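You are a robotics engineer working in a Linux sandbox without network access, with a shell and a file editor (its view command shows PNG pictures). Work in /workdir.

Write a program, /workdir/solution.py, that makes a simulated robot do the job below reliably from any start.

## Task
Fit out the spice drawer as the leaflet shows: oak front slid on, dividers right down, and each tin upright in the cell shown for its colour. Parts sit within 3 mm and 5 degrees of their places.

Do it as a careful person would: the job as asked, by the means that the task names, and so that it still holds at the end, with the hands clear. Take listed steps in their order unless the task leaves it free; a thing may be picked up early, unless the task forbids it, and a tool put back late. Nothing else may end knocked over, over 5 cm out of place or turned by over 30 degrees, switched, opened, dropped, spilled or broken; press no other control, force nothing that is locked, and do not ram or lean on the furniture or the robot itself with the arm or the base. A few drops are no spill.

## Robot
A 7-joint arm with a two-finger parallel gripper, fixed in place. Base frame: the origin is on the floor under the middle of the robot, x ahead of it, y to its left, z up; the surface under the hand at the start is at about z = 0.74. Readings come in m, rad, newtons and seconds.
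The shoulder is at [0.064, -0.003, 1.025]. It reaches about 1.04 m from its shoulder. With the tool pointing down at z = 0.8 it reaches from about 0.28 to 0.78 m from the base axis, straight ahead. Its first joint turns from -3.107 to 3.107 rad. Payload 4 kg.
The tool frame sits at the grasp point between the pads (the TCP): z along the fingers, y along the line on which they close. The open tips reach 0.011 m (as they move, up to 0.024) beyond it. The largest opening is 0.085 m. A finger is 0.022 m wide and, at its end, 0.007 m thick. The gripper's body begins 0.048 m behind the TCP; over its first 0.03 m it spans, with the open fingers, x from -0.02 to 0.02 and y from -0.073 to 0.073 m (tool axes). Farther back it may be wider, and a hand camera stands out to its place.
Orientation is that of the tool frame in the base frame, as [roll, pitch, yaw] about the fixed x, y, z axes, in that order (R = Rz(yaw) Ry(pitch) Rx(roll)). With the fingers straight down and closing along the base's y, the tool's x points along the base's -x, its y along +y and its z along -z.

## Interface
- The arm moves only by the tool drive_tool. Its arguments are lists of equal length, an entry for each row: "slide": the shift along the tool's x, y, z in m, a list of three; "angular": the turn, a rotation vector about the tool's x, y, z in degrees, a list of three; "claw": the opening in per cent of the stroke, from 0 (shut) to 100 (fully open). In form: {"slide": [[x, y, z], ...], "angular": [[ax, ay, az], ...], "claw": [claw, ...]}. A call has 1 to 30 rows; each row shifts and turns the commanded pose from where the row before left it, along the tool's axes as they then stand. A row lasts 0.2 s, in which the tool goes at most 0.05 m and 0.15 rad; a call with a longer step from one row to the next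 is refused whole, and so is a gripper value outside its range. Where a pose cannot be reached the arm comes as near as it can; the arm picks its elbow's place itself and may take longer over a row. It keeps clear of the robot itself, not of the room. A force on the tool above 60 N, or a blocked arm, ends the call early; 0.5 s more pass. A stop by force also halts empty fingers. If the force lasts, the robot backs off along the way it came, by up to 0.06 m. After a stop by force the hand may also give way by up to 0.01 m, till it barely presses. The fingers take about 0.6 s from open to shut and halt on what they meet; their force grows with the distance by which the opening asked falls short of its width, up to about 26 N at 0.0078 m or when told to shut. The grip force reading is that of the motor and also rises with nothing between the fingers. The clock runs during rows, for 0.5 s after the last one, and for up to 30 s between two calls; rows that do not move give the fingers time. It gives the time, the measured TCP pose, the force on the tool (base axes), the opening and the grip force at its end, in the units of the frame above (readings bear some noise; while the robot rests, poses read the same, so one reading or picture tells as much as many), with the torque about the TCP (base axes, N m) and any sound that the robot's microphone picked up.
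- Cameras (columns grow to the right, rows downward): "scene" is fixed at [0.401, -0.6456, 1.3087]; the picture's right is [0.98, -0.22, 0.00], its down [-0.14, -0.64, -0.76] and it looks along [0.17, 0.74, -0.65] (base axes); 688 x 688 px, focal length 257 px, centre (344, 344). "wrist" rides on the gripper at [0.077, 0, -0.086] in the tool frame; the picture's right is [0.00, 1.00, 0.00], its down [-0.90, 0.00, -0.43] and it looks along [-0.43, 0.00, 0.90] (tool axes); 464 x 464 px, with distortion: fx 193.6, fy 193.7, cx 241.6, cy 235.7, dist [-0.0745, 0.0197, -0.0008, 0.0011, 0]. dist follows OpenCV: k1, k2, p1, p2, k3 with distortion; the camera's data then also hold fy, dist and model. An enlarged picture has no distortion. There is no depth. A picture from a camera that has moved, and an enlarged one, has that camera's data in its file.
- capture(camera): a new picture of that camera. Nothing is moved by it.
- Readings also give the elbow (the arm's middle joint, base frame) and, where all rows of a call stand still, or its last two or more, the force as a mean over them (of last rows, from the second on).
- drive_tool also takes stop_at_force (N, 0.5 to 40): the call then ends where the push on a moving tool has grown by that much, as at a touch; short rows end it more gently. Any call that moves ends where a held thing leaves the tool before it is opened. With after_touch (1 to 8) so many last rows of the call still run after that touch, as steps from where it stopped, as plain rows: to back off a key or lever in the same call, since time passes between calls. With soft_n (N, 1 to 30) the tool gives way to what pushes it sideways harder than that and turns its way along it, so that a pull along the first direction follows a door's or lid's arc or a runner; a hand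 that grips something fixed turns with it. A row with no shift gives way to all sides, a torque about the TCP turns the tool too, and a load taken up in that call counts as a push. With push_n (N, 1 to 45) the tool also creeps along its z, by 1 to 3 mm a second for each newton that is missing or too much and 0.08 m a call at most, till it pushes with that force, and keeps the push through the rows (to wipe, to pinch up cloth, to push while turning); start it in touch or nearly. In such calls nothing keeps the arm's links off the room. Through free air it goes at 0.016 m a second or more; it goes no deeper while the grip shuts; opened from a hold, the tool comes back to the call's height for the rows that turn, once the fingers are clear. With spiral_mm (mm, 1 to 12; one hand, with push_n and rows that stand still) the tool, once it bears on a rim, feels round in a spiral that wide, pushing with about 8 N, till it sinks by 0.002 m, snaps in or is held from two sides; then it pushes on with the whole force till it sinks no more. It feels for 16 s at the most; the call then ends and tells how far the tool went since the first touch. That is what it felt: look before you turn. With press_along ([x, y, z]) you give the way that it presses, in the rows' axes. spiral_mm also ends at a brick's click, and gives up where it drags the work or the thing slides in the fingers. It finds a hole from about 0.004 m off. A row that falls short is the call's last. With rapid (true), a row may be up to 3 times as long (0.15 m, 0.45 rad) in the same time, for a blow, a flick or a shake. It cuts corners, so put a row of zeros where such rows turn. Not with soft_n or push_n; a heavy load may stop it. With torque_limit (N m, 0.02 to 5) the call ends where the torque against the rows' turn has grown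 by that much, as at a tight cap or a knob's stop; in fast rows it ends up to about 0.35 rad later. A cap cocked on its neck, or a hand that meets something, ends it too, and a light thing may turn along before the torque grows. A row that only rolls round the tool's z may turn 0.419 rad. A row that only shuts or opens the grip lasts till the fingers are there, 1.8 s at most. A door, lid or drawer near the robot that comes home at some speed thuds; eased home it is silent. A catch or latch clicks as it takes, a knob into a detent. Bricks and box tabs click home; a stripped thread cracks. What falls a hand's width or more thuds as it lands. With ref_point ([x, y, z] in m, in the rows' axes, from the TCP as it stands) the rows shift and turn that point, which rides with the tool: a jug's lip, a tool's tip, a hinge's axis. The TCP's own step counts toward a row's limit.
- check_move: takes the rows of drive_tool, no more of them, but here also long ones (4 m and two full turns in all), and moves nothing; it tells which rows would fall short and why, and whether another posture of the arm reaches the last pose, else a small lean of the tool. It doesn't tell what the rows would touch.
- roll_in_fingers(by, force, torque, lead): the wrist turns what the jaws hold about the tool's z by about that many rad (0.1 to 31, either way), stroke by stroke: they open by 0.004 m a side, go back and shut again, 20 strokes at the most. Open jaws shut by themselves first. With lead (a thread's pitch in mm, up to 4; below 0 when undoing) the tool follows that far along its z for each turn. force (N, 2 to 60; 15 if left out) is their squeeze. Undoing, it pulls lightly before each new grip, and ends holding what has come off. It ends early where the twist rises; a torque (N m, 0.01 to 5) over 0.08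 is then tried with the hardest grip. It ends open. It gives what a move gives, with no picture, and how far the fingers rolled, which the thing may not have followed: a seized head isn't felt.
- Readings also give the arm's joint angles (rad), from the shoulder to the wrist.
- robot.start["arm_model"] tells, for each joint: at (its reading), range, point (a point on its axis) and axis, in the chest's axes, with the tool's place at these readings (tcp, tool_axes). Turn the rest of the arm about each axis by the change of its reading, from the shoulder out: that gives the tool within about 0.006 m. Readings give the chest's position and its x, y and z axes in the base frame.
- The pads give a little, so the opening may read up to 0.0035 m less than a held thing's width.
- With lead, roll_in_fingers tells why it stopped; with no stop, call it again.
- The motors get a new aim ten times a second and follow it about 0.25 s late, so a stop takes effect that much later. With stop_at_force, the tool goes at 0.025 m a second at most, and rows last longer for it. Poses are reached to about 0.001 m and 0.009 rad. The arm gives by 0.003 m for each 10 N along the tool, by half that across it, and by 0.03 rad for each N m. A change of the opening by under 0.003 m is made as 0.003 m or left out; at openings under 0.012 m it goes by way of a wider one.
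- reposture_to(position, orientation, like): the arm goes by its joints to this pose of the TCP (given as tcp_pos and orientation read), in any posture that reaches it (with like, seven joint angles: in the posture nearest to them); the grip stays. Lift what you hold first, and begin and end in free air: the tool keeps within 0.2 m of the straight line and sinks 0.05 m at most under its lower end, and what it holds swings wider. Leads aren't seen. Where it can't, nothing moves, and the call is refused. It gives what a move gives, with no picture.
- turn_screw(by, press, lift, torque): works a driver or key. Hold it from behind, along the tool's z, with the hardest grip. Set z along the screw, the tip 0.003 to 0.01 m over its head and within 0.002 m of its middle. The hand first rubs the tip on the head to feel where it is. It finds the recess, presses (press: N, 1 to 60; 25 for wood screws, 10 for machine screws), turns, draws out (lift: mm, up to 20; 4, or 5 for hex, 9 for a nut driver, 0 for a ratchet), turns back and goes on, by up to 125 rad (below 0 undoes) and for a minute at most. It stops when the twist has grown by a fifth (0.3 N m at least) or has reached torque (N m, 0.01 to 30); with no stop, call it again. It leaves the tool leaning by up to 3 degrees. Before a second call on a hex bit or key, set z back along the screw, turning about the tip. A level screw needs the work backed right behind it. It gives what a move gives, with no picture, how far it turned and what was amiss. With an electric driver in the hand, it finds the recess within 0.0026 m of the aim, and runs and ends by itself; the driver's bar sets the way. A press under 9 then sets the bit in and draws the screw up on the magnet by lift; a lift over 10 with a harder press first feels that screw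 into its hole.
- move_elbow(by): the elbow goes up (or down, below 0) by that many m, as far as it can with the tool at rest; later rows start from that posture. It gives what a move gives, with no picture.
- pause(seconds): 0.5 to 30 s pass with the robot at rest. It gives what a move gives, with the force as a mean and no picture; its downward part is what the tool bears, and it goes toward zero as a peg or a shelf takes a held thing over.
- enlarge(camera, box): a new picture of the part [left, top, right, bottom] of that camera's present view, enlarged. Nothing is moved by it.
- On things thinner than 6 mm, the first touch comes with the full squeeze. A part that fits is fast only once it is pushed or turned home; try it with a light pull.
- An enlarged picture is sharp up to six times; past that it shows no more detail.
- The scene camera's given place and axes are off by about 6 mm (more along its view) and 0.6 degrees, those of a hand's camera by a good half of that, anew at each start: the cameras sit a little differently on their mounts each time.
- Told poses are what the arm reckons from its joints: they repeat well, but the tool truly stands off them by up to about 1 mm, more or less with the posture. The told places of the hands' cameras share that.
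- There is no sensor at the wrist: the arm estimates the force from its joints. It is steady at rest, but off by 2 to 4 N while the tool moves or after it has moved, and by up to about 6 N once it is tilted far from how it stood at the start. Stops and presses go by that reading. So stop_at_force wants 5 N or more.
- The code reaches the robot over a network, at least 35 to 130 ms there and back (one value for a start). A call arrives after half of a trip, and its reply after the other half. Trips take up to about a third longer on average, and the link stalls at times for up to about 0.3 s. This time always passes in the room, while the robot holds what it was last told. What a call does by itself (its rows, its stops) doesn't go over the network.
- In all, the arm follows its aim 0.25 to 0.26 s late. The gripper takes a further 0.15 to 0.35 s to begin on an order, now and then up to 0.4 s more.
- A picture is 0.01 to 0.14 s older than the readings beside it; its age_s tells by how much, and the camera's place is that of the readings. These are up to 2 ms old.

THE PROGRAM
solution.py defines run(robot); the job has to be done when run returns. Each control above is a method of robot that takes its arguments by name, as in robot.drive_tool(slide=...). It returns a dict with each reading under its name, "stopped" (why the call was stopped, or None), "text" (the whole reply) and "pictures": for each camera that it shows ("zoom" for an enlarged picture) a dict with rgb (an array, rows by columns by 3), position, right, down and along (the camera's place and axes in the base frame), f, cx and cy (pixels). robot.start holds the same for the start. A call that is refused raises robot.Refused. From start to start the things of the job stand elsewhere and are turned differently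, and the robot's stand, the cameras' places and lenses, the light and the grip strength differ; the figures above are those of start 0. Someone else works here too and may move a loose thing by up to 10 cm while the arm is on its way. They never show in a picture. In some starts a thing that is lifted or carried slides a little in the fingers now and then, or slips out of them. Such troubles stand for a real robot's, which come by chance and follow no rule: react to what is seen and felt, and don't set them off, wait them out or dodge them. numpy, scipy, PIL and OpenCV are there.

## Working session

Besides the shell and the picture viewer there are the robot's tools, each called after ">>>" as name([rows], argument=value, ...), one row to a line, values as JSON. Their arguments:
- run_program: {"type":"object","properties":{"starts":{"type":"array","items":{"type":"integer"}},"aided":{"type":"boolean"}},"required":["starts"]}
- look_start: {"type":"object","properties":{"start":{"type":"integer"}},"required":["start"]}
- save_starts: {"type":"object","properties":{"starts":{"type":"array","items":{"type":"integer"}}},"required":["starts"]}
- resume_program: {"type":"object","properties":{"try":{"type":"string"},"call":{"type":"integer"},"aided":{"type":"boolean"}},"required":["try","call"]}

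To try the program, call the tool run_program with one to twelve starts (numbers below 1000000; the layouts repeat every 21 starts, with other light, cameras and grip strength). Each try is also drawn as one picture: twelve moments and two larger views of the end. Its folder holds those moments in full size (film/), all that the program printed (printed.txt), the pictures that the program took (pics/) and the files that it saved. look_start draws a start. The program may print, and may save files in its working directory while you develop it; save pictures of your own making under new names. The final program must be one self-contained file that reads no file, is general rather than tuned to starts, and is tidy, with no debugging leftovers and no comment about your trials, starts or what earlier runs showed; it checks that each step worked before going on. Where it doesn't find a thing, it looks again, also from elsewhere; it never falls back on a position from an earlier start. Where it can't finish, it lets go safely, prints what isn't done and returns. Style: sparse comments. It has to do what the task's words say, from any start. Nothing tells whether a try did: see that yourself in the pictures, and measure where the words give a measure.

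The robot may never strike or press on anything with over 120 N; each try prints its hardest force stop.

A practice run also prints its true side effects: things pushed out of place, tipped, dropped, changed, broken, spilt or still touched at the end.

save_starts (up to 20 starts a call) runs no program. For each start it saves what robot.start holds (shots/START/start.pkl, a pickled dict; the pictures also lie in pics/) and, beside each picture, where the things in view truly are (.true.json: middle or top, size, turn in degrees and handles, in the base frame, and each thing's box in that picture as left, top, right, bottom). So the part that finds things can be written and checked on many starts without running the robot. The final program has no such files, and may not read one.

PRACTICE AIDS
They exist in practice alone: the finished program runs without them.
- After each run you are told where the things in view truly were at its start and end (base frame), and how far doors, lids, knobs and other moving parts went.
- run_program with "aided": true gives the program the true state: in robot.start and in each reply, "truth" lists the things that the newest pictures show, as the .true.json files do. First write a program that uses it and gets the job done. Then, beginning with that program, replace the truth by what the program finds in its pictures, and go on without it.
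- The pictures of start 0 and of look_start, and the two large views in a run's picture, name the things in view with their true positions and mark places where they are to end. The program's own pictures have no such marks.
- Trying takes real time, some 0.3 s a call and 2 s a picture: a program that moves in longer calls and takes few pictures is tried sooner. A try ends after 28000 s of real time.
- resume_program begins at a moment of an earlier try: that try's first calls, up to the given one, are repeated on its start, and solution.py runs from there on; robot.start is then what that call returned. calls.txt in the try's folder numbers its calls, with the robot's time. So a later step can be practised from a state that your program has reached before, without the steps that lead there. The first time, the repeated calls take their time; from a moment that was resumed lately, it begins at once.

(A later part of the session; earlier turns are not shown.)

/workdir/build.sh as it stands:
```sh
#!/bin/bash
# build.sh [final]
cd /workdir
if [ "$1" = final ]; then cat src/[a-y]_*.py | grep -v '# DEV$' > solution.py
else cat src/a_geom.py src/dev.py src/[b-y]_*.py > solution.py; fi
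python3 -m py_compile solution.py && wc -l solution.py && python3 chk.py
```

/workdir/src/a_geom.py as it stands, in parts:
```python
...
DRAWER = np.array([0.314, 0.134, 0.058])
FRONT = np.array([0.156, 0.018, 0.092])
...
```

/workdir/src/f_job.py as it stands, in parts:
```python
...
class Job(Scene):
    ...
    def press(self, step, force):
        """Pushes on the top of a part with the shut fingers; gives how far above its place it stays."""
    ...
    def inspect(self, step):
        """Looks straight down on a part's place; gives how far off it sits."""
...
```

```bash
cd /workdir; cat src/e_parts.py
```

```text
ON_TABLE = (0.01, 0.01, 0.0005, 0, 0, 0.1)
ANY_WAY = (0.01, 0.01, 0.01, 0.3, 0.3, 0.1)
DRAWER_SHAPE, RAILS_SHAPE = drawer_shape(), rails_shape()

# Shapes as they show when stored, in full and when seated; the top's height in store; the turns to
# search; the support in far views that needs no closer look.
Kind = namedtuple('Kind', 'name stored whole seated height yaws sure')
FRONT_KIND = Kind('oak front', *[front_shape()] * 3, TABLE + FRONT[2], np.arange(0, 360, 3) * DEG, 0.4)
LONG_KIND = Kind('long divider', *[divider_shape(LONG, GROOVES[2:], showing) for showing in (0.028, LONG[2], 0)],
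                 TABLE + RACK_FLOOR + LONG[2], np.arange(0, 180, 1) * DEG, 0.47)
SHORT_KIND = Kind('short divider', *[divider_shape(SHORT, [], showing) for showing in (0.028, SHORT[2], 0)],
                  TABLE + RACK_FLOOR + SHORT[2], np.arange(0, 180, 2) * DEG, 0.58)
TIN_KIND = Kind('tin', Cylinder(TIN[2]), Cylinder(TIN[2]), Cylinder(0.03), TABLE + TIN[2], [0.0], 0.4)

# The leaflet's two rows, each from the rear to the front; a tin's colour in shade, daylight and sun.
TINTS = {
    'cinnamon': ((72, 47, 32), (150, 99, 63), (200, 155, 115)),
    'paprika': ((98, 43, 34), (178, 77, 60), (240, 165, 148)),
    'turmeric': ((150, 118, 41), (216, 186, 68), (242, 230, 150)),
    'thyme': ((52, 68, 40), (101, 130, 80), (176, 205, 150)),
    'cloves': ((38, 36, 31), (72, 65, 55), (130, 122, 108)),

    'ginger': ((122, 68, 34), (204, 128, 60), (248, 190, 130)),
    'poppy seed': ((46, 54, 72), (82, 101, 136), (147, 178, 222)),
    'mace': ((122, 74, 67), (200, 137, 137), (244, 190, 195)),
    'nutmeg': ((145, 130, 110), (210, 203, 188), (238, 233, 224)),
    'juniper': ((82, 57, 78), (142, 102, 148), (226, 178, 220)),
}

# A part's place in the drawer, the height above it at which it enters, and the turns that fit as well.
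Step = namedtuple('Step', 'name kind place entry turns tint')
Grasp = namedtuple('Grasp', 'cost tool held opening blocker')


def leaflet_steps():
    floor = FLOOR - DRAWER[2]
    front = frame(((DRAWER[0] + FRONT[1]) / 2 + 0.0011, 0, FRONT[2] - DRAWER[2]), np.pi / 2 * Z)
    steps = [Step('oak front', FRONT_KIND, front, 0.055, [0], None),
             Step('long divider', LONG_KIND, frame((0, 0, floor + LONG[2])), -floor, [0, 180], None)]
    for k, x in enumerate(GROOVES):
        place = frame((x, 0, floor + SHORT[2]), np.pi / 2 * Z)
        steps.append(Step(f'short divider {k + 1}', SHORT_KIND, place, -floor, [0, 180], None))
    for k, spice in enumerate(TINTS):
        place = frame(((k % 5 - 2) * PITCH, (0.5 - k // 5) * PITCH, floor + TIN[2]))
        steps.append(Step(f'{spice} tin', TIN_KIND, place, TIN[2], [45, 135, -45, -135], k))
    return steps


def tint_votes(shot, pose):
    """For a tin's lid and wall, how badly each tint explains the pixels; the pixels' weight comes last."""
    knots = np.array([[np.multiply(tint[0], 0.6), *tint, (255, 255, 255)] for tint in TINTS.values()])
    share = np.linspace(0, 1, 8, endpoint=False)[:, None]
    ramps = (knots[:, :-1, None] * (1 - share) + knots[:, 1:, None] * share).reshape(len(TINTS), -1, 3)
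    usual = np.repeat([0.1, 0.5, 0.3, 0.1], 8) / 8
    viewer, out, radius = apply(inv(pose), shot.pose[:3, 3]), TIN_KIND.whole.out, TIN[0] / 2
    facing = out[out @ viewer - radius > 0.2 * np.linalg.norm(viewer)]
    votes = np.zeros((2, len(TINTS) + 1))
    for row, rings in zip(votes, ([out[:len(out) * int(unit(viewer)[2] > 0.2)] * r for r in (0.014, 0.019)],
                                  [facing * radius - depth * Z for depth in (0.008, 0.014, 0.02, 0.026)])):
        uv = shot.pixels(apply(pose, np.vstack(rings)))
        uv = uv[shot.shows(uv)]
        if len(uv):
            colours = shot.sample(shot.rgb, uv[None])[0]
            apart = ((np.log(colours + 25)[:, None, None] - np.log(ramps + 25)) ** 2).sum(-1)
            likely = (1 + apart / 0.0075) ** -3 @ usual
            weight = np.clip((255 - colours.min(1)) / 80, 0.02, 1)
            row[:] = *-weight @ np.log(likely / (likely.sum(1, keepdims=True) + 1e-3) + 0.02), weight.sum()
    return votes


def lettering(shots, pose):
    """How clearly a line of thin strokes crosses the end of a tin that the pose takes for its lid; None if that doesn't show."""
    span = np.linspace(-0.02, 0.02, 81)
    disc = np.dstack([*np.meshgrid(span, span), np.zeros((81, 81))])
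    kernel, marks = cv2.getStructuringElement(cv2.MORPH_ELLIPSE, (7, 7)), []
    for shot in shots:
        uv = shot.pixels(apply(pose, disc))
        if unit(apply(inv(pose), shot.pose[:3, 3]))[2] > 0.35 and shot.shows(uv[15:-15, 15:-15]).all():
            lid = np.log(shot.sample(shot.smooth, uv) + 15).mean(2)
            strokes = cv2.morphologyEx(lid, cv2.MORPH_CLOSE, kernel) - cv2.morphologyEx(lid, cv2.MORPH_OPEN, kernel)
            bars = [cv2.warpAffine(strokes, cv2.getRotationMatrix2D((40, 40), angle, 1), (81, 81))[37:44, 12:69].mean(0)
                    for angle in range(0, 180, 6)]
            lows = np.percentile(bars, 25, axis=1)
            marks.append(lows.max() - np.median(lows))
    return max(marks, default=None)


def lying(position, yaw, lean, spin=0.0):
    """A tin whose lid is tipped by lean towards yaw, with its middle over the position and resting at that height."""
    pose = frame(turn=yaw * Z) @ frame(turn=lean * Y) @ frame(TIN[2] / 2 * Z, spin * Z)
    return frame(position - apply(pose, TIN_KIND.whole.hull())[:, 2].min() * Z) @ pose


def upended(pose):
    return pose @ frame(-TIN[2] * Z, np.pi * Y)


class Part:
    def __init__(self, kind, pose, shape=None):
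        self.kind, self.pose, self.shape = kind, pose, shape or kind.stored
        self.size, self.votes = self.shape.size, np.zeros((2, len(TINTS) + 1))

    def corners(self, margin=0.0):
        return apply(self.pose, self.shape.corners(margin))

    def hull(self):
        return apply(self.pose, self.shape.hull())

    def middle(self):
        return apply(self.pose, -self.size[2] / 2 * Z)

    def tipped(self):
        return tilt(self.pose) > 3 * DEG

    def distance(self, points):
        q = np.abs(apply(inv(self.pose), points) + self.size[2] / 2 * Z)
        if self.kind is TIN_KIND:
            q = np.stack([np.hypot(q[..., 0], q[..., 1]), q[..., 2]], -1) - self.size[1:] / 2
        else:
            q = q - self.size / 2
        return np.linalg.norm(q.clip(0), axis=-1) + q.max(-1).clip(None, 0)

    def body(self):
        """Points all through the part."""
        axes = [np.linspace(-half, half, int(half / 0.005) + 2) for half in self.size / 2]
        points = apply(self.pose, np.array(list(itertools.product(*axes))) - self.size[2] / 2 * Z)
        return points[self.distance(points) < 1e-4]

    def learn_tint(self, shots):
        self.votes += sum(tint_votes(shot, self.pose) for shot in shots)

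    def tint_costs(self):
        return (self.votes[:, :-1] / (self.votes[:, -1:] + 10)).sum(0)


class Scene:
    """Looks about and keeps track of the drawer, the loose parts and the steps that are done.

    part is the one in the hand and held its pose in the tool frame; last is where one was last handled.
    """

    def __init__(self, robot):
        self.robot, self.arm = robot, Arm(robot)
        self.eye = Eye(robot, self.arm)
        self.todo, self.done = leaflet_steps(), []
        self.drawer = self.rack = self.span = self.part = self.held = self.last = None
        self.loose, self.examined = [], []

    def seat(self, step):
        return Part(step.kind, self.drawer.pose @ step.place, step.kind.seated)

    def things(self):
        return [part for part in self.loose if part is not self.part] + [self.drawer] + [self.seat(step) for step in self.done]

    def clearance(self, points, skip=None):
        """How far the points stay from the table, the leaflet at its back and the things; and from which thing."""
        room = [(min(points[:, 2].min() - TABLE, (0.85 + 0.5 * (points[:, 2] - TABLE) - points[:, 0]).min()), None)]
        room += [(thing.distance(points).min(), thing) for thing in self.things()
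                 if thing is not skip and thing.distance(points[:1])[0] < 0.25]
        return min(room, key=lambda r: r[0])

    def high(self, tool):
        """The same tool pose, at the height for passing over everything."""
        top = max([TABLE + FLOOR + TIN[2]] + [part.hull()[:, 2].max() for part in self.loose if part is not self.part])
        lowest = apply(tool, hand_points(0.0))[:, 2].min()
        if self.part:
            lowest = min(lowest, apply(tool @ self.held, self.part.shape.hull())[:, 2].min())
        return raised(tool, max(top + 0.017 - lowest, 0))

    def way_to(self, tool):
        here = self.arm.aim
        return [self.high(here)] * int(self.high(here)[2, 3] - here[2, 3] > 0.002) + [self.high(tool)]

    def view_from(self, camera, yaw, lean=0.0):
        pose = tool_down((0, 0, 0), yaw, lean)
        return frame(camera - apply(pose, self.eye.mount[:3, 3])) @ pose

    def survey(self, shift=0.0):
        arm, shots = self.arm, []
        ys = np.array([-0.5, -0.2, 0.1, 0.4]) + shift
        ys = ys[::-1] if arm.pose[1, 3] > 0 else ys
        arm.go(self.high(arm.aim), width=0.085, wait=1)
        for x, y in [(0.47 - abs(shift), y) for y in ys] + [(0.66 - abs(shift), y * 0.9) for y in ys[::-1]]:
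            pose = self.view_from(np.array([x, y, TABLE + 0.44]), 0.0, 12 * DEG)
            if shots:
                arm.go(pose)
            else:
                arm.go(raised(arm.aim, max(TABLE + 0.3 - arm.aim[2, 3], 0)))
                arm.unwind(pose)
            tag('survey')  # DEV
            shots.append(self.eye.look(apply(arm.pose @ self.eye.mount, [[-0.75, -1.15, 1], [0.75, 0.3, 1]])))
        return shots

    def look_round(self, part, margin=0.03):
        """Close pictures of a part from three sides; of a tipped tin, two of them show its ends."""
        azimuth, shots = self.arm.azimuth(part.pose), []
        sides, out, up = np.array([-110, 0, 110]) * DEG, 0.1, 0.18
        if part.kind is TIN_KIND and part.tipped():
            end = wrap(np.arctan2(*part.pose[1::-1, 2]) - azimuth + np.pi / 2, np.pi) - np.pi / 2
            sides, out = np.clip(end + np.array([0, 90, 180]) * DEG, -160 * DEG, 160 * DEG), 0.17
        for yaw in azimuth + sides:
            above = np.array([*part.middle()[:2], max(part.hull()[:, 2].max(), TABLE + 0.05) + up])
            views = [self.view_from(above + r * np.array([np.cos(yaw), np.sin(yaw), 0]), yaw) for r in (out, 0.1, 0.05)]
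            view = next((v for v in views if np.hypot(*v[:2, 3]) > 0.3 and self.arm.spare_reach(v) > -0.03), views[1])
            self.arm.go(*self.way_to(view), width=0.085)
            tag('round ' + part.kind.name)  # DEV
            shots.append(self.eye.look(part.corners(margin)))
        return shots

    def hide_seated(self, shots):
        for shot, step in itertools.product(shots, self.done):
            if step.kind is TIN_KIND or step.kind is FRONT_KIND:
                shot.hide(self.seat(step).hull())
        return shots

    def find_drawer(self, shots):
        """Finds the drawer; the first time, its close views also calibrate the camera."""
        height, known = TABLE + DRAWER[2], self.drawer
        area = around(known.pose, 0.13) if known else AREA
        poses = search(shots, DRAWER_SHAPE, area, height, np.arange(0, 180, 2) * DEG, 4, cell=0.003)
        pose, score = best_fit(shots, DRAWER_SHAPE, poses + ([known.pose] if known else []), ON_TABLE)
        log('drawer far', pose[:3, 3], round(score, 2))  # DEV
        if known and gap(pose, known.pose) < 0.003 and abs(wrap(heading(pose) - heading(known.pose), np.pi)) < DEG:
            return
        if score < 0.15:
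            raise Trouble('the drawer is not to be seen')
        pose = pose @ frame(turn=np.pi * Z * (pose[0, 1] < 0))
        close, alone = [], []
        for x, y, z, yaw in ((-0.07, 0.03, 0.2, 90), (-0.15, 0, 0.17, 180), (0.07, 0.03, 0.2, 90), (0.19, 0, 0.17, 0)):
            self.arm.go(self.view_from(apply(pose, [x, y, z]), heading(pose) + yaw * DEG))
            tag('drawer')  # DEV
            in_view = box_corners((max(x - 0.17, -0.17), -0.075, 0), (min(x + 0.17, 0.17), 0.075, 0))
            close.append(self.eye.look(apply(pose, in_view)))
        for shot in close:
            yaws = heading(pose) + np.array([-1, 0, 1]) * DEG
            guesses = search([shot], DRAWER_SHAPE, around(pose, 0.025), height, yaws, 4, cell=0.0015, apart=0.005)
            alone.append(best_fit([shot], DRAWER_SHAPE, guesses + [pose], (0.01, 0.01, 0.005, 0.01, 0.01, 0.03))[0])
        alone += [fit([shot], DRAWER_SHAPE, pose, ON_TABLE) for shot in shots]
        pose = fit(close + shots, DRAWER_SHAPE, pose, (0.01, 0.01, 0.0005, 0, 0, 0.05), (0.001, 0.002, 0.001, 0.001),
                   None if self.done else alone)
        log('drawer', pose[:3, 3], heading(pose) / DEG, [round(support([s], DRAWER_SHAPE, pose), 2) for s in close], 'cal', self.eye.offset[:3, 3] * 1e3, rotvec(self.eye.offset) / DEG)  # DEV
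        if support(close, DRAWER_SHAPE, pose) < (0.2 if self.done else 0.4):
            raise Trouble('the drawer is not to be made out')
        ends = [pose, pose @ frame(turn=np.pi * Z)]
        rank = (lambda end: end[:3, 0] @ known.pose[:3, 0]) if self.done else (lambda end: support(close, RAILS_SHAPE, end))
        self.drawer = Part(None, max(ends, key=rank), DRAWER_SHAPE)

    def missing(self, kind):
        return sum(step.kind is kind for step in self.todo) - sum(part.kind is kind for part in self.loose)

    def is_free(self, part):
        """Whether the part's middle lies clear of all that is known already."""
        middle = apply(part.pose, np.outer([-0.25, 0, 0.25], X) * part.size - 0.004 * Z)
        return all(thing.distance(middle).min() > 0.002 for thing in self.things())

    def find(self, shots, kind, area):
        """Adds the missing parts of a kind that stand as they are stored."""
        poses = search(shots, kind.stored, area, kind.height, kind.yaws, self.missing(kind) + 8)
        parts = [Part(kind, fit(shots, kind.stored, pose, ON_TABLE)) for pose in poses]
        scores = [support(shots, kind.stored, part.pose) for part in parts]
        log('find', kind.name, np.round(scores, 2))  # DEV
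        spare = 3
        for k in np.argsort(np.arange(len(parts)) * 0.02 - scores):
            part, score, seen = parts[k], scores[k], shots
            if self.missing(kind) and spare and score > kind.sure / 2.5 and self.is_free(part):
                if score < kind.sure:
                    close = self.look_round(part)
                    part.pose, score = best_fit(close, kind.stored, [part.pose], ON_TABLE)
                    seen = shots + close
                    log('closer', kind.name, part.pose[:3, 3], round(scores[k], 2), round(score, 2))  # DEV
                if score < 0.7 * kind.sure:
                    spare -= 1
                    continue
                if kind is TIN_KIND:
                    part.learn_tint(seen)
                self.loose.append(part)

    def tin_near(self, shots, spot, reach, skip=None):
        """The tin that shows best near a spot, whichever way it lies or leans, and its support."""
        shape, span = TIN_KIND.whole, np.arange(-reach, reach + 0.001, 0.005)
        spot = np.array([*spot[:2], TABLE])
        turns = [lying(spot, yaw, lean) for lean in np.arange(0, 91, 15) * DEG
                 for yaw in np.linspace(0, 2 * np.pi, int(24 * np.sin(lean)) + 1, endpoint=False)]
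        tins = [thing for thing in self.things() if thing.kind is TIN_KIND and thing is not skip]
        shifts = lattice(span, span, (0.002, 0.014, 0.055, 0.093))
        middles = spot + shifts + 0.03 * Z
        shifts = shifts[np.all([tin.distance(middles) > 0.012 for tin in tins]
                               + [(shifts[:, 2] < 0.06) | (self.drawer.distance(middles) < 0.08)], axis=0)]
        poses = [fit(shots, shape, pose, ANY_WAY, (0.008, 0.004, 0.002, 0.001)) for pose in sift(shots, shape, turns, shifts, 12)]
        poses = [pose for pose in poses if all(tin.distance(apply(pose, -TIN[2] / 2 * Z)) > 0.015 for tin in tins)]
        return best_fit(shots, shape, poses, ANY_WAY, reaches=(0.001,))

    def examine(self, tin):
        """Looks closely at a tin that is not standing on the table, to see how it lies and where its lid is."""
        shots = self.look_round(tin, 0.04)
        pose, score = self.tin_near(shots, tin.middle(), 0.04, tin)
        log('examine', None if pose is None else (apply(pose, -TIN[2] / 2 * Z), tilt(pose) / DEG), score)  # DEV
        if score > 0.35:
            ends = [pose, upended(pose)]
            marks = [lettering(shots, end) for end in ends]
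            log('marks', marks)  # DEV
            tin.pose = ends[np.argmax([0.025 + 0.002 * end[2, 2] if mark is None else mark for end, mark in zip(ends, marks)])]
            tin.learn_tint(shots)
        return score > 0.35

    def find_tipped(self, shots):
        """Adds missing tins that have fallen, searching outwards from where a part was last handled."""
        spots = lattice(np.arange(0.4, 0.9, 0.15), np.arange(-0.525, 0.55, 0.15), [TABLE])
        if self.last is not None:
            spots = [self.last] + sorted(spots, key=lambda spot: np.linalg.norm(spot - self.last))
        for spot in spots:
            while self.missing(TIN_KIND):
                pose, score = self.tin_near(shots, spot, 0.08)
                log('tipped', spot, round(score, 2))  # DEV
                tin = Part(TIN_KIND, pose)
                if score < 0.33 or not self.examine(tin):
                    break
                self.loose.append(tin)

    def take_stock(self):
        """Finds the drawer and all that is still to go in, looking again from elsewhere for what is missing."""
        self.loose, shots = [], []
        for shift in (0.0, -0.12):
            shots += self.survey(shift)
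            self.find_drawer(shots)
            for kind in (TIN_KIND, FRONT_KIND, LONG_KIND, SHORT_KIND):
                if self.missing(kind):
                    self.find(shots, kind, around(self.rack, 0.25) if kind is SHORT_KIND and self.rack is not None else AREA)
                self.rack = next((part.pose for part in self.loose if part.kind is LONG_KIND), self.rack)
            self.find_tipped(shots)
            if not any(self.missing(step.kind) for step in self.todo):
                break
        ys = [thing.pose[1, 3] for thing in self.things()]
        self.span = self.span or (min(ys), max(ys))
        for p in self.loose: log('  part', p.kind.name, p.pose[:3, 3], round(heading(p.pose) / DEG, 1), list(TINTS)[p.tint_costs().argmin()] if p.kind is TIN_KIND else '')  # DEV

    def notice(self, shot, pose):
        """Checks that no tin stands near the pose that wasn't there before."""
        shape = TIN_KIND.stored
        for guess in search([shot], shape, around(pose, 0.12), TIN_KIND.height, [0.0], 4):
            tin = Part(TIN_KIND, fit([shot], shape, guess, ON_TABLE))
            if (support([shot], shape, tin.pose) > 0.33 and self.is_free(tin)
                    and all(gap(tin.pose, other) > 0.01 for other in self.examined)):
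                self.examined.append(tin.pose)
                log('noticed', tin.pose[:3, 3], support([shot], shape, tin.pose))  # DEV
                raise Trouble('a tin has been moved')

    def choose(self, step):
        """The loose part that the step needs; tins are told apart by the best match of all their colours."""
        parts = [part for part in self.loose if part.kind is step.kind]
        if step.kind is not TIN_KIND or not parts:
            return parts[0] if parts else None
        tints, looked = [other.tint for other in self.todo if other.kind is TIN_KIND], []
        column = tints.index(step.tint)
        while True:
            # Spare rows stand for tins that were not found.
            costs = np.array([part.tint_costs()[tints] for part in parts] + [[5.0] * len(tints)] * self.missing(TIN_KIND))
            rows, columns = linear_sum_assignment(costs)
            best, total = rows[columns == column][0], costs[rows, columns].sum()
            costs[best, column] = 1e3
            rows, columns = linear_sum_assignment(costs)
            doubtful = [k for k in (best, rows[columns == column][0]) if k < len(parts) and k not in looked]
            log('choose', step.name, 'margin', round(costs[rows, columns].sum() - total, 1))  # DEV
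            if costs[rows, columns].sum() - total > 3.5 or not doubtful:
                return parts[best] if best < len(parts) else None
            looked.append(doubtful[0])
            parts[doubtful[0]].learn_tint(self.look_round(parts[doubtful[0]], 0.0))
```

```bash
cd /workdir; cat src/f_job.py src/dev.py
```

```text
def side_hold(slant, depth):
    """The tool's pose in a tin's frame, slanted against its axis, with the pads so far below its lid."""
    return tool_down((0, 0, -depth), 0.0, slant) @ frame((0.01 - tip_reach(TIN[0])) * Z)


def can_stand(held):
    return held[2, 2] < -np.cos(65 * DEG)


class Job(Scene):
    """Handles the parts; trim is added to the aim in the drawer, to make up for how far off the tins have landed."""

    trim = np.zeros(3)

    def side_grasps(self, tin):
        """Like grasps, for a tipped tin: the jaws close on the level, and the hand had best be near the lid."""
        axis = frame(tin.pose[:3, 3], np.arctan2(*tin.pose[1::-1, 2]) * Z) @ frame(turn=tilt(tin.pose) * Y)
        bases = [axis @ frame(turn=spin * Z) for spin in np.arange(0, 360, 15) * DEG]
        for slant, depth in itertools.product(np.arange(-180, 180, 7.5) * DEG, (0.017, 0.03, 0.042, 0.055, 0.068)):
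            hold = side_hold(slant, depth)
            if tin.distance(apply(axis @ hold, hand_points(0.06))).min() < 0.004:
                continue
            cost = 2 * (not can_stand(hold)) + 0.3 * abs(slant) + 10 * abs(depth - 0.0425 + 0.02 * np.cos(slant))
            for tool in (base @ hold for base in bases if abs(base[2, 1]) < 0.3):
                yaw = abs(self.arm.split(tool)[1])
                if tool[2, 2] < -0.64 and yaw < 150 * DEG and self.arm.can_reach(tool):
                    for k, opening in enumerate((0.078, 0.064)):
                        yield cost + tool[2, 2] + 1 + yaw / 10 + 0.2 * k, tool, inv(hold), opening

    def grasps(self, part):
        """Ways to take the part: cost, tool pose, the part's pose in the tool, opening on the way in."""
        reach = tip_reach(part.size[1])
        if part.kind is TIN_KIND:
            azimuth = self.arm.azimuth(part.pose) - heading(part.pose)
            bases = [(part.pose @ frame(turn=(azimuth + a * DEG) * Z), 0.0, abs(a) / 300) for a in range(-120, 121, 15)]
            depth, openings = 0.027, (0.072, 0.062)
        elif part.kind is FRONT_KIND:
            bases = [(part.pose, x, abs(x) * 20) for x in (0, -0.015, 0.015)]
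            depth, openings = 0.030, (0.046, 0.036)
        else:
            bases = [(part.pose @ frame(turn=a * Z), 0.0, 0.0) for a in (0, np.pi)]
            depth, openings = (0.02 if part.kind is SHORT_KIND else 0.027), (0.022,)
        for base, x, cost in bases:
            inward = np.sign(apply(inv(base), self.arm.shoulder)[1])
            for lean in np.array([0, 8, -8, 16, -16, 24, -24]) * DEG:
                pad = np.array([x, 0, 0.01 - depth + 0.011 * abs(np.sin(lean))])
                hold = tool_down(pad, 0.0, lean) @ frame((0.01 - reach) * Z)
                for tip in np.arange(0, 20, 1.0) * DEG:
                    tool = base @ turned_about(hold, pad, -inward * tip * X)
                    if self.arm.spare_reach(raised(tool, 0.015)) > 0:
                        for k, opening in enumerate(openings):
                            yield cost + abs(lean) + 5 * tip + 0.2 * k, tool, inv(hold), opening
                        break

    def plan_grasp(self, part):
        best = None
        grasps = self.side_grasps(part) if part.kind is TIN_KIND and part.tipped() else self.grasps(part)
        for cost, tool, held, opening in sorted(grasps, key=lambda grasp: grasp[0]):
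            if best and cost > best.cost:
                break
            room, nearest = self.clearance(apply(tool, hand_points(opening)), part)
            cost += 100 * max(0.014 - room, 0) + 1000 * max(0.004 - room, 0)
            if not best or cost < best.cost:
                best = Grasp(cost, tool, held, opening, nearest if room < 0.002 else None)
        if not best:
            raise Trouble(f'the {part.kind.name} is out of reach')
        log('grasp', part.kind.name, round(best.cost, 2), best.tool[:3, 3], 'yaw', round(heading(best.tool) / DEG), 'lean', self.arm.split(best.tool)[0] / DEG, best.opening)  # DEV
        return best

    def move(self, *tools, **options):
        """Moves the tool and checks that what it holds is still there; False if it met something."""
        arm, part = self.arm, self.part
        done = arm.go(*tools, **options)
        if part and (arm.width < part.size[1] - 0.0035 or 'left the tool' in (arm.stopped or '')):
            self.part, arm.load = None, np.zeros(3)
            part.pose = arm.pose @ self.held
            self.last = part.middle()
            raise Slipped(f'the {part.kind.name} slipped out of the fingers')
        if not done and 'stop_at_force' not in options:
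            raise Trouble('the arm did not get where it was sent')
        return done

    def carry(self, *poses, **options):
        """Moves the held part through these poses of its own."""
        return self.move(*[pose @ inv(self.held) for pose in poses], **options)

    def travel(self, tool, **options):
        self.move(*self.way_to(tool), **options)

    def locate(self, part):
        """Looks at a standing part from where the hand will come down on it."""
        name, tool = part.kind.name, self.plan_grasp(part).tool
        if part.kind is not TIN_KIND:
            # From over its middle, both ends of a board show as clean outlines.
            tool = self.view_from(part.pose[:3, 3] + 0.18 * Z, heading(tool))
        self.travel(tool, width=0.08)
        tag('pre ' + name)  # DEV
        shot = self.eye.look(part.corners(0.015))
        guesses = search([shot], part.shape, around(part.pose, 0.012), part.pose[2, 3], [heading(part.pose)], 2, 0.001, 0.003)
        guesses = [frame(guess[:3, 3], part.pose[:3, :3]) for guess in guesses]
        pose, score = best_fit([shot], part.shape, [part.pose] + guesses, ON_TABLE)
        log('pre', pose[:3, 3], 'moved', (pose[:3, 3] - part.pose[:3, 3]) * 1e3, round(wrap(heading(pose) - heading(part.pose)) / DEG, 2), 'support', round(score, 2))  # DEV
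        if score < 0.25:
            raise Trouble(f'the {name} is no longer where it was')
        part.pose = pose
        tag('wide')  # DEV
        self.notice(self.eye.look(apply(frame(pose[:3, 3]), box_corners((-0.1, -0.1, 0), (0.1, 0.1, 0)))), pose)

    def pick(self, part):
        arm, name, grasp = self.arm, part.kind.name, self.plan_grasp(part)
        self.last = part.middle()
        self.travel(grasp.tool, width=grasp.opening, wait=2)
        if not self.move(raised(grasp.tool, 0.04), grasp.tool, stop_at_force=8):
            raise Trouble(f'something is in the way of the {name}')
        arm.go(width=0.0, wait=7, free=False)
        if not -0.0035 < arm.width - part.size[1] < 0.003:
            raise Trouble(f'the fingers missed the {name}')
        self.part = part
        self.note_hold(raised(grasp.held, (inv(arm.pose) @ grasp.tool)[2, 3]))
        self.move(raised(arm.aim, 0.02), step=0.006)
        self.move(self.high(arm.aim), step=0.02)

    def note_hold(self, held):
        self.held, self.arm.load = held, apply(held, -self.part.size[2] * Z)

    def measure_hold(self, also=np.zeros((0, 3))):
        """Sees how the part sits in the fingers; gives the picture, with the part masked out."""
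        arm, kind = self.arm, self.part.kind
        top = apply(arm.pose @ self.held, kind.whole.outline()[0])
        top = top[apply(inv(arm.pose), top)[:, 0] > -0.03]
        foot = apply(arm.pose @ self.held, kind.whole.hull()) if kind is TIN_KIND else top + 0.008 * arm.pose[:3, 0]
        tag('held ' + kind.name)  # DEV
        _REC['held'] = self.held.copy()  # DEV
        shot = self.eye.look(np.vstack([top, foot, also]))
        expected = shot.tool @ self.held
        if kind is TIN_KIND:
            guesses = [raised(expected, -slid) for slid in np.arange(0, 0.021, 0.004)]
            pose, score = best_fit([shot], kind.whole, guesses, (0.005, 0.0005, 0.002, 0.002, 0.002, 0.005))
        else:
            pose, score = best_fit([shot], kind.whole, [expected], (0.003, 0.0005, 0.0003, 0.002, 0.002, 0.005),
                                   reaches=(0.002, 0.001, 0.001))
        d = inv(expected) @ pose; log('hold', d[:3, 3] * 1e3, rotvec(d) / DEG, round(score, 2))  # DEV
        self.note_hold(inv(shot.tool) @ pose)
        shot.hide(apply(pose, kind.whole.hull()))
        return shot

    def follow_drawer(self, shot):
        drawer = fit(self.hide_seated([shot]), DRAWER_SHAPE, self.drawer.pose, (0.003, 0.003, 0, 0, 0, 0.01))
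        score = support([shot], DRAWER_SHAPE, drawer)
        d = inv(self.drawer.pose) @ drawer; log('drawer now', d[:3, 3] * 1e3, rotvec(d) / DEG, round(score, 2))  # DEV
        if score < 0.15:
            raise Trouble('the drawer is no longer where it was')
        self.drawer.pose = drawer

    def lower(self, pose, force, step=0.004):
        """Lowers the held part till it bears on something; gives how far above the pose that is."""
        self.carry(raised(pose, -0.004), step=step, stop_at_force=force, free=False)
        left = (self.arm.pose @ self.held)[2, 3] - pose[2, 3]
        log('lower left', round(left * 1e3, 1))  # DEV
        return left

    def release(self):
        arm = self.arm
        arm.go(width=self.part.size[1] + 0.014, wait=6, free=False)
        self.part, arm.load = None, np.zeros(3)
        self.move(arm.aim @ frame(-0.035 * Z), step=0.012)

    def set_down(self, pose):
        part = self.part
        self.travel(pose @ inv(self.held))
        self.carry(raised(pose, 0.05), stop_at_force=8)
        self.lower(raised(pose, -0.015), 8)
        part.pose, self.last = pose, pose[:3, 3]
        self.release()

    def free_spots(self):
        """Places on the table among the job's things, those first that are roomy and near."""
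        spots = lattice(np.arange(0.41, 0.66, 0.03), np.arange(self.span[0] + 0.04, self.span[1] - 0.07, 0.03), [TABLE])
        things = self.things() + [self.seat(step) for step in self.todo]
        room = np.min([thing.distance(spots + 0.02 * Z) for thing in things], axis=0)
        merit = np.minimum(room, 0.1) - 0.05 * np.linalg.norm(spots - self.arm.aim[:3, 3], axis=1)
        return spots[[k for k in np.argsort(-merit) if room[k] > 0.05]]

    def put_aside(self):
        """Sets the held tin down where there is room: upright if the grip allows, else on its side to be taken anew."""
        arm, lean = self.arm, 0.0 if can_stand(self.held) else np.pi / 2
        for spot in self.free_spots():
            ways = []
            for yaw, spin in itertools.product(np.arange(0, 360, 15) * DEG, (0, np.pi) if lean else (0,)):
                pose = lying(spot, yaw, lean, spin)
                tools = [pose @ inv(self.held)] + [lying(spot, yaw, lean, np.pi) @ side_hold(-52.5 * DEG, 0.03)] * bool(lean)
                turn = max(abs(arm.split(tool)[1]) for tool in tools)
                if turn < 140 * DEG and all(t[2, 2] < -0.4 and arm.can_reach(t) and arm.can_reach(self.high(t)) for t in tools):
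                    ways.append((turn, pose, np.vstack([apply(tool, hand_points(0.078)) for tool in tools])))
            for _, pose, points in sorted(ways, key=lambda way: way[0]):
                if self.clearance(points)[0] > 0.007:
                    log('aside', pose[:3, 3], tilt(pose) / DEG, 'lean', arm.split(pose @ inv(self.held)))  # DEV
                    return self.set_down(pose)
        raise Trouble('there is no room to put a tin down')

    def stand_up(self, tin):
        for _ in range(4):
            self.pick(tin)
            self.put_aside()
            if not self.examine(tin):
                break
            if not tin.tipped():
                return
        raise Trouble('a tin that has fallen does not stand yet')

    def make_room(self, step, part):
        """Stands fallen tins up, and puts aside any tin that is in the way of the fingers or in the part's place."""
        tins = [tin for tin in self.loose if tin.kind is TIN_KIND]
        for tin in sorted(filter(Part.tipped, tins), key=lambda tin: -tin.middle()[2]):
            self.stand_up(tin)
        place, blocker = self.seat(step).body(), self.plan_grasp(part).blocker
        for tin in tins:
            if tin is not part and (tin is blocker or tin.distance(place).min() < 0.004):
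                self.locate(tin)
                self.pick(tin)
                self.put_aside()

    def level(self, place):
        """Presses the held part onto something flat, which sets it straight in the fingers."""
        arm, size = self.arm, self.part.size
        if self.part.kind is FRONT_KIND:
            rest = self.drawer.pose @ frame(0.02 * X) @ place
        else:
            rests = [self.drawer.pose @ frame((0, side * (DRAWER[1] - WALL) / 2, size[2]), a * Z)
                     for side in (1, -1) for a in (0, np.pi)]
            rest = min(rests, key=lambda r: abs(arm.split(r @ inv(self.held))[1]) + np.linalg.norm(r[:2, 3]))
        self.travel(rest @ inv(self.held))
        self.carry(raised(rest, 0.02), stop_at_force=8)
        left = self.lower(raised(rest, -0.012), 9, 0.002) - 0.012
        self.note_hold(inv(arm.pose) @ raised(arm.pose @ self.held, -left))
        log('level', round(left * 1e3, 1))  # DEV

    def weave_in(self, seat, step):
        """Starts a part into its grooves, weaving about as it sinks so that both sides find their way."""
        rows = np.arange(1, 58)
        weave = np.c_[np.sin(rows * np.pi / 5), np.sin(rows * np.pi / 2)] * 0.0012
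        way = np.c_[weave, step.entry - np.linspace(-0.0025, 0.005, len(rows))]
        # The front keeps off the drawer till it is past the rim.
        off = -0.002 * Y * (step.kind is FRONT_KIND)
        way = [off + (step.entry + 0.008) * Z, off + way[0] * Z] + list(way + np.outer(np.clip(1 - rows / 12, 0, 1), off))
        return self.carry(*[seat @ frame(point) for point in way], stop_at_force=12, free=False)

    def look_at_place(self, seat):
        """Looks from beside it whether the place of the held part is clear."""
        tool = self.high(self.drawer.pose @ frame(-0.07 * X) @ inv(self.drawer.pose) @ seat @ inv(self.held))
        self.travel(tool @ frame(-0.06 * X))
        tag('place')  # DEV
        shot = self.eye.look(apply(seat, self.part.shape.corners(0.05)))
        shot.hide(apply(shot.tool @ self.held, self.part.shape.hull()))
        self.notice(shot, seat)

    def insert(self, step):
        arm, kind = self.arm, step.kind
        places = [step.place @ frame(turn=a * DEG * Z) for a in step.turns]
        place = min(places, key=lambda p: abs(arm.split(self.drawer.pose @ p @ inv(self.held))[1]))
        if kind is FRONT_KIND:
            self.look_at_place(self.drawer.pose @ place)
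        for _ in range(4):
            seat = self.drawer.pose @ place
            self.travel(seat @ inv(self.held))
            self.carry(raised(seat, step.entry + 0.015), step=0.015, stop_at_force=8)
            self.follow_drawer(self.measure_hold(apply(seat, box_corners((-0.03, -0.07, 0), (0.03, 0.07, 0)))))
            seat = frame(self.trim) @ self.drawer.pose @ place
            if kind is TIN_KIND or self.weave_in(seat, step):
                # The fingers on a short divider have to stop above the long one.
                end, allowed = (0.027, -0.001) if kind is SHORT_KIND else (0.0, 0.012)
                if self.lower(raised(seat, end), 10) < allowed:
                    self.loose.remove(self.part)
                    return self.release()
            log('RETRY', step.name)  # DEV
            self.move(self.high(arm.aim), step=0.01)
            if kind is not TIN_KIND:
                self.level(place)
        raise Trouble(f'the {step.name} does not go in')

    def press(self, step, force):
        """Pushes on the top of a part with the shut fingers; gives how far above its place it stays."""
        arm, seat = self.arm, self.seat(step).pose
        yaw = heading(arm.aim) - wrap(heading(arm.aim) - heading(seat), np.pi)
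        tool = raised(tool_down(seat[:3, 3], yaw), tip_reach(0))
        self.move(raised(tool, max(0.03, arm.aim[2, 3] - tool[2, 3])), width=0.0, wait=4)
        self.move(raised(tool, -0.005), step=0.005, stop_at_force=force, free=False)
        left = arm.pose[2, 3] - tool[2, 3]
        log('press left', round(left * 1e3, 1))  # DEV
        self.move(raised(arm.aim, 0.02))
        return left

    def inspect(self, step):
        """Looks straight down on a part's place; gives how far off it sits."""
        seat, shape = self.seat(step), step.kind.seated
        yaw = np.clip(self.arm.split(self.arm.aim)[1], -100 * DEG, 100 * DEG) + self.arm.azimuth(seat.pose)
        beside = 0.04 * seat.pose[:3, 1] * -1 * (step.kind is FRONT_KIND)
        self.travel(self.view_from(seat.pose[:3, 3] + beside + 0.17 * Z, yaw), width=0.07)
        tag('after ' + step.name)  # DEV
        shot = self.eye.look(apply(seat.pose, box_corners((-0.09, -0.08, 0), (0.09, 0.08, 0))))
        pose, score = best_fit([shot], shape, [seat.pose], (0.003, 0.003, 0, 0, 0, 0.01))
        if step.kind is TIN_KIND or step.kind is FRONT_KIND:
            shot.hide(apply(pose, shape.hull()))
        self.follow_drawer(shot)
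        off = (pose - self.seat(step).pose)[:2, 3]
        log('inspect', step.name, off * 1e3, round(score, 2))  # DEV
        if score < 0.2:
            raise Trouble(f'the {step.name} is not in its place')
        return off

    def centre(self, step, off):
        """Shuts the fingers on a tin along the diagonal of its cell that it is off by, which centres it."""
        arm, seat = self.arm, frame(self.trim) @ self.seat(step).pose
        tools = [seat @ tool_down((0, 0, tip_reach(TIN[0]) - 0.027), a * DEG) for a in step.turns]
        tool = max(tools, key=lambda t: abs(t[:2, 1] @ off) - 1e-5 * abs(arm.split(t)[1]))
        self.travel(tool, width=0.064)
        if self.move(tool, stop_at_force=8):
            arm.go(width=0.0, wait=6, free=False)
            arm.go(width=0.062, wait=6, free=False)
        self.move(raised(arm.aim, 0.035), step=0.012)

    def settle(self, step):
        """Brings a part that is in its place right home, and checks that."""
        if step.kind is TIN_KIND:
            off = self.inspect(step)
            self.trim = np.clip(self.trim - 0.4 * np.r_[off, 0].clip(-0.002, 0.002), -0.0015, 0.0015)
            for _ in range(3):
                if np.linalg.norm(off) > 0.0016:
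                    self.centre(step, off)
                    off = self.inspect(step)
            if np.linalg.norm(off) < 0.0028:
                return
        else:
            for force in (10, 16, 24):
                if self.press(step, force) < 0.0028 and np.linalg.norm(self.inspect(step)) < 0.004:
                    return
        raise Trouble(f'the {step.name} is not in its place')

    def review(self):
        """Looks at each tin once more; one that has been shifted is centred, or else has to be done again."""
        for step in [step for step in self.done if step.kind is TIN_KIND]:
            self.done.remove(step)
            self.todo.append(step)
            if np.linalg.norm(self.inspect(step)) > 0.0022:
                self.settle(step)
            self.done.append(self.todo.pop())

    def fit_part(self, step):
        part = self.choose(step)
        if not part:
            raise Missing(f'the {step.name} is not to be found')
        self.make_room(step, part)
        self.locate(part)
        self.pick(part)
        try:
            self.measure_hold()
            self.insert(step)
        except Slipped:
            if gap(part.pose, self.seat(step).pose) > 0.01:
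                raise
            self.loose.remove(part)
            self.arm.go(self.high(self.arm.aim))
        self.settle(step)

    def let_go(self):
        """Puts down what the hand holds, a board where it came from, and lifts the hand clear."""
        arm = self.arm
        try:
            if self.part and self.part.kind is TIN_KIND:
                self.put_aside()
            elif self.part:
                self.set_down(min((self.part.pose @ frame(turn=a * Z) for a in (0, np.pi)),
                                  key=lambda pose: abs(arm.split(pose @ inv(self.held))[1])))
        except Trouble:
            self.part, arm.load = None, np.zeros(3)
        arm.go(width=min(arm.width + 0.014, 0.085), wait=5, free=False)
        arm.go(self.high(arm.aim), step=0.02, wait=1)

    def run(self):
        known, setbacks = False, Counter()
        while True:
            # Tins don't depend on each other, so one that fails for good is left out.
            steps = [step for step in self.todo if setbacks[step.name] < 6 or step.kind is not TIN_KIND]
            if not steps or setbacks[steps[0].name] >= 6:
                break
            step = steps[0]
            try:
                if not known:
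                    self.take_stock()
                    known = True
                self.fit_part(step)
                self.todo.remove(step)
                self.done.append(step)
                if not self.todo:
                    self.review()
            except (Trouble, self.robot.Refused) as trouble:
                print(f'{step.name}: {trouble}')
                log('TROUBLE', round(self.arm.t, 1), trouble)  # DEV
                setbacks[step.name] += 3 if isinstance(trouble, Missing) else 1
                known = False
                self.let_go()
        if self.drawer:
            self.arm.go(*self.way_to(self.view_from(self.drawer.pose[:3, 3] + 0.35 * Z, 0.0)))
        print('Not done: ' + ', '.join(step.name for step in self.todo) if self.todo else 'The drawer is fitted out.')


def run(robot):
    Job(robot).run()


import pickle, sys  # DEV
np.set_printoptions(precision=4, suppress=True, linewidth=220)  # DEV
_REC = {'n': 0, 'tag': ''}  # DEV
def log(*a):  # DEV
    import os  # DEV
    with open('log.txt', 'a') as f: print(*[np.round(x, 4 if np.abs(x).max() < 1.3 and np.abs(x).max() > 0.5 and len(x) == 3 and x[2] > 0.7 else 3) if isinstance(x, np.ndarray) and x.size else x for x in a], file=f)  # DEV
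def tag(t):  # DEV
    _REC['tag'] = t; log('==', t)  # DEV
def record(reply, eye):  # DEV
    pic = reply['pictures']['zoom']; _REC.setdefault('truths', []).append(reply.get('truth') or [])  # DEV
    _REC['n'] += 1  # DEV
    d = {k: v for k, v in pic.items() if k != 'rgb'}  # DEV
    d.update(held=_REC.get('held'), truth=reply.get('truth'), t=reply.get('t'), n=_REC['n'], tag=_REC['tag'], width=eye.arm.width, mount=eye.mount, offset=eye.offset.copy(), tool=eye.arm.pose.copy())  # DEV
    with open('shots.pkl', 'ab') as f: pickle.dump(d, f)  # DEV
    log('   shot', _REC['n'], _REC['tag'])  # DEV
def near_truth(reply, pose):  # DEV
    T = [t for t in reply.get('truth') or [] if 'box' not in t['name'] and np.linalg.norm(np.array(t['centre']) - pose[:3, 3]) < 0.055]  # DEV
    if not T: return ''  # DEV
    t = min(T, key=lambda t: np.linalg.norm(np.array(t['centre']) - apply(pose, [0.01, 0, 0.02])))  # DEV
    return '<%s %s h%d t%s>' % (t['name'][:5], np.round(apply(inv(pose), t['centre']) * 1e3, 1), round((t['foot_top_z'][1] - t['foot_top_z'][0]) * 1e3), t['tilt'])  # DEV
```

```bash
cd /workdir; cat off.py res.py chk.py; cat dev/mess.py dev/e6.py; ls runs | tail -30; cat t11.py
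```

```text
"""offline helpers: rebuild Shots from a run folder"""
import pickle,glob,json,sys,re,time,types,os
import numpy as np,cv2
from PIL import Image
exec(''.join(open(f).read() for f in ['src/a_geom.py']+sorted(glob.glob('src/[b-y]_*.py'))))
np.set_printoptions(precision=4,suppress=True,linewidth=220)
def log(*a): pass
def tag(*a): pass
def load(run,useoff=False,tags=None,ns=None):
    R=[];f=open(run+'/shots.pkl','rb')
    while 1:
        try:R.append(pickle.load(f))
        except EOFError:break
    fs=[p for p in sorted(glob.glob(run+'/pics/*zoom.png'),key=lambda p:int(os.path.basename(p).split('_')[0]))]
    fs=fs[len(fs)-len(R):]
    eye=types.SimpleNamespace(mount=R[0]['mount'],offset=R[-1]['offset'].copy() if useoff else np.eye(4))
    out=[]
    for r,p in zip(R,fs):
        if tags and not any(r['tag'].startswith(t) for t in tags): continue
        if ns and r['n'] not in ns: continue
        r['rgb']=np.array(Image.open(p).convert('RGB')); s=Shot(r,eye,r['width']); s.tag=r['tag']; s.n=r['n']; s.path=p; s.rec=r; out.append(s)
    return out,eye
def truth(start):
    T={}
    for c in('scene','wrist'):
        for t in json.load(open(f'shots/{start%21}/pics/000_{c}.true.json'))['things']: T[t['name'],tuple(t['centre'])]=t
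    return list(T.values())
def startno(run): return int(re.search(r'start(\d+)',run)[1])
def overlay(s,items,sc=1,mask=True):
    im=cv2.resize(s.rgb.astype(np.uint8),None,fx=sc,fy=sc,interpolation=cv2.INTER_CUBIC)
    if mask:
        cs,_=cv2.findContours(cv2.resize(s.free,None,fx=sc,fy=sc),cv2.RETR_LIST,cv2.CHAIN_APPROX_SIMPLE); cv2.drawContours(im,cs,-1,(0,255,255),1)
    for shape,pose in items:
        for u in project_edges(s,shape,pose)[2]: cv2.circle(im,(int((u[0]+.5)*sc),int((u[1]+.5)*sc)),1,(0,0,255),-1 )
    cv2.putText(im,f'{s.n} {s.tag}',(3,14),0,.5,(0,255,255),1)
    return im
def mont(ims,cols,out='m.png',sz=None):
    if sz: ims=[cv2.resize(i,(sz,sz),interpolation=cv2.INTER_AREA) for i in ims]
    ims=list(ims)
    while len(ims)%cols: ims.append(ims[0]*0)
    Image.fromarray(np.vstack([np.hstack(ims[i:i+cols]) for i in range(0,len(ims),cols)])).save(out)
"""short report of a run's logs"""
import sys,re,glob
for run in sys.argv[1:]:
    L=open(run+'/log.txt').read().split('\n')
    g=lambda k:[l for l in L if l.startswith(k)]
    num=lambda l:[float(x) for x in re.findall(r'-?\d+\.\d*(?:e-?\d+)?',l)]
    t=[l for l in L if l.startswith('   go')][-1].split()[1]
    print(run[5:],'t',t,'| press',' '.join(l.split()[-1] for l in g('press')),'| retry',[l[6:] for l in g('RETRY')])
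    print('   off',' '.join('%.1f'%((num(l)[-3]**2+num(l)[-2]**2)**.5) for l in g('inspect')),'| min sup pre %.2f hold %.2f dr %.2f insp %.2f'%tuple(min([num(l)[-1] for l in g(k)] or [9]) for k in('pre ','hold','drawer now','inspect')),'margin',min([num(l)[-1] for l in g('choose')] or [0]),'closer',len(g('closer')))
    for l in g('TROUBLE')+g('noticed'): print('   ',l[:150])
import ast,builtins,symtable,re
src=open('solution.py').read(); top=symtable.symtable(src,'s','exec')
G={s.get_name() for s in top.get_symbols() if s.is_assigned() or s.is_imported() or s.is_namespace()}|set(dir(builtins))
used=set()
def walk(t):
    for s in t.get_symbols():
        if s.is_global() and s.is_referenced():
            used.add(s.get_name())
            if s.get_name() not in G: print('UNDEFINED',s.get_name(),'in',t.get_name())
    for c in t.get_children(): walk(c)
walk(top)
T=ast.parse(src); defs={n.name for n in ast.walk(T) if isinstance(n,ast.FunctionDef)}
stores={n.attr for n in ast.walk(T) if isinstance(n,ast.Attribute) and isinstance(n.ctx,ast.Store)}|{'part','held'}
loads={n.attr for n in ast.walk(T) if isinstance(n,ast.Attribute)}|{n.id for n in ast.walk(T) if isinstance(n,ast.Name) and isinstance(n.ctx,ast.Load)}
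for n in ast.walk(T):
    if isinstance(n,ast.Attribute) and isinstance(n.value,ast.Name) and n.value.id in('self','arm') and n.attr not in defs|stores: print('NO ATTR',n.attr,n.lineno)
print('unused:',sorted(d for d in defs-loads if not d.startswith('__') and d!='run'))

def mess(job, rng, which='fls', fall=0):
    """Dev: drops boards on purpose."""
    arm = job.arm; spots = []
    front = [p for p in job.loose if p.kind is FRONT_KIND][0]
    long = [p for p in job.loose if p.kind is LONG_KIND][0]
    shorts = sorted([p for p in job.loose if p.kind is SHORT_KIND], key=lambda p: p.pose[1, 3])
    parts = [front] * ('f' in which) + [shorts[rng.integers(2)], shorts[2 + rng.integers(2)]] * ('s' in which) + [long] * ('l' in which)
    for part in parts:
        try:
            job.locate(part); job.pick(part)
            pose = arm.aim @ job.held; side = rng.choice([-1, 1])
            if part is front:
                pose = turned_about(raised(part.pose, 0.012), part.pose[:3, 3] - 0.08 * Z, part.pose[:3, 0] * (fall or side) * 22 * DEG)
            else:
                pose = raised(pose, -rng.uniform(0, 0.04)) @ frame((rng.uniform(-0.008, 0.008), side * rng.uniform(0.003, 0.012), 0), rng.uniform(-3, 3, 3) * DEG)
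            job.carry(pose)
            arm.go(width=part.size[1] + 0.008, wait=6, free=False)
            job.part, arm.load = None, np.zeros(3)
            arm.go(arm.aim @ frame(-0.05 * Z), step=0.02); arm.go(job.high(arm.aim)); spots.append(part); job.last = part.middle()
        except Trouble as e:
            log('mess', e); job.let_go()
    return spots



def mess(job, rng, which='fls', fall=0):
    """Dev: drops boards on purpose."""
    arm = job.arm; spots = []
    front = [p for p in job.loose if p.kind is FRONT_KIND][0]
    long = [p for p in job.loose if p.kind is LONG_KIND][0]
    shorts = sorted([p for p in job.loose if p.kind is SHORT_KIND], key=lambda p: p.pose[1, 3])
    parts = [front] * ('f' in which) + [shorts[rng.integers(2)], shorts[2 + rng.integers(2)]] * ('s' in which) + [long] * ('l' in which)
    for part in parts:
        try:
            job.locate(part); job.pick(part)
            pose = arm.aim @ job.held; side = rng.choice([-1, 1])
            if part is front:
                pose = turned_about(raised(part.pose, 0.012), part.pose[:3, 3] - 0.08 * Z, part.pose[:3, 0] * (fall or side) * 22 * DEG)
            else:
                pose = raised(pose, -rng.uniform(0, 0.04)) @ frame((rng.uniform(-0.008, 0.008), side * rng.uniform(0.003, 0.012), 0), rng.uniform(-3, 3, 3) * DEG)
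            job.carry(pose)
            arm.go(width=part.size[1] + 0.008, wait=6, free=False)
            job.part, arm.load = None, np.zeros(3)
            arm.go(arm.aim @ frame(-0.05 * Z), step=0.02); arm.go(job.high(arm.aim)); spots.append(part); job.last = part.middle()
        except Trouble as e:
            log('mess', e); job.let_go()
    return spots



def run(robot):
    job = Job(robot); arm = job.arm
    job.take_stock()
    rng = np.random.default_rng(int(abs(robot.start['tcp_pos'][0]) * 1e4) + 1)
    front = [p for p in job.loose if p.kind is FRONT_KIND][0]
    fall = 1 if front.pose[1, 3] < -0.39 else -1
    parts = mess(job, rng, 'fs', fall)
    job.survey()
    front.pose = front.pose @ frame((0, -fall * 0.05, -0.03))
    for part in parts:
        job.look_round(part, 0.04)
    arm.go(*job.way_to(job.view_from(np.array([0.62, job.drawer.pose[1, 3] - 0.1, 1.15]), 0.0, 15 * DEG)))
014_start35
014_start36
014_start37
014_start38
015_start1
015_start3
015_start4
016_start1
017_start1
017_start3
017_start4
017_start7
018_start7
019_start3
020_start42
020_start44
020_start47
020_start48
020_start50
020_start51
020_start52
020_start53
020_start54
020_start55
021_start1
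021_start6
021_start7
021_start8
022_start10
022_start2
from off import *
import sys
rng=np.random.default_rng(0)
for run in ['runs/017_start1','runs/017_start3','runs/017_start4','runs/017_start7']:
    S,eye=load(run,True,tags=['pre tin']); L=open(run+'/log.txt').read().split('\n'); v=[];neg=[]
    for s in S:
        i=L.index(f'   shot {s.n} pre tin'); p=np.array([float(x) for x in re.findall(r'-?\d+\.\d*',L[i+1])[:3]])
        v.append(lettering([s],frame(p)))
        for k in range(12):
            a=rng.uniform(0,6.3); m=lettering([s],frame(p+[0.05*np.cos(a),0.05*np.sin(a),0]))
            if m is not None: neg.append(m)
    print(run,np.round(v,2),np.round(np.sort(neg)[-5:],3),np.median(neg))
S,eye=load('runs/018_start7',True,ns=[40,41,42])
sc=Scene.__new__(Scene); sc.loose=[];sc.done=[];sc.part=None; sc.drawer=Part(None,frame((0.568,-0.059,0.798),-np.pi/2*Z),DRAWER_SHAPE)
pose,score=sc.tin_near(S,np.array([0.4214,-0.128,0]),0.04); print(lettering(S,pose),lettering(S,upended(pose)))
```

```bash
cd /workdir; rm -rf src_bak3; cp -r src src_bak3; grep -h "^press left" runs/020_*/log.txt runs/017_*/log.txt | awk '{print $3}' | tr '\n' ' '; echo; python3 - <<'E'
import re
p='src/f_job.py'; s=open(p).read()
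s=s.replace("""            for force in (10, 16, 24):
                if self.press(step, force) < 0.0028 and np.linalg.norm(self.inspect(step)) < 0.004:
                    return
""","""            for force, allowed in ((10, 0.002), (16, 0.002), (24, 0.0035)):
                if self.press(step, force) < allowed and np.linalg.norm(self.inspect(step)) < 0.004:
                    return
""")
open(p,'w').write(s)
p='src/e_parts.py'; s=open(p).read()
s=s.replace("0, FRONT[2] - DRAWER[2]), np.pi / 2 * Z)","0, FRONT[2] - DRAWER[2] + 0.001), np.pi / 2 * Z)")
open(p,'w').write(s)
E
grep -n "front = frame" src/e_parts.py; ./build.sh final
```

```text
1.6 -0.4 -0.3 -0.0 -0.2 -0.2 1.2 -0.6 -0.6 -0.6 -0.7 -0.7 1.1 -0.5 -0.5 -0.6 -0.4 -0.5 -0.1 -2.1 -1.9 -1.9 -2.1 -1.8 0.7 -1.4 -1.3 -1.2 -1.3 -1.4 2.0 -0.0 0.1 0.1 -0.2 0.2 -0.0 -1.8 -1.9 -1.8 -1.7 -1.7 1.1 -0.8 -0.6 -0.7 -0.8 -0.8 2.1 0.1 0.3 0.2 0.4 0.6 1.1 -0.8 -0.7 -0.7 -0.9 -0.9 -0.3 -2.1 -2.2 -1.9 -2.4 -2.2 1.5 -0.4 -0.5 -0.4 -0.2 -0.4 1.4 -0.6 -0.3 -0.5 -0.3 -0.4 
37:    front = frame(((DRAWER[0] + FRONT[1]) / 2 + 0.0011, 0, FRONT[2] - DRAWER[2] + 0.001), np.pi / 2 * Z)
1345 solution.py
unused: []
```

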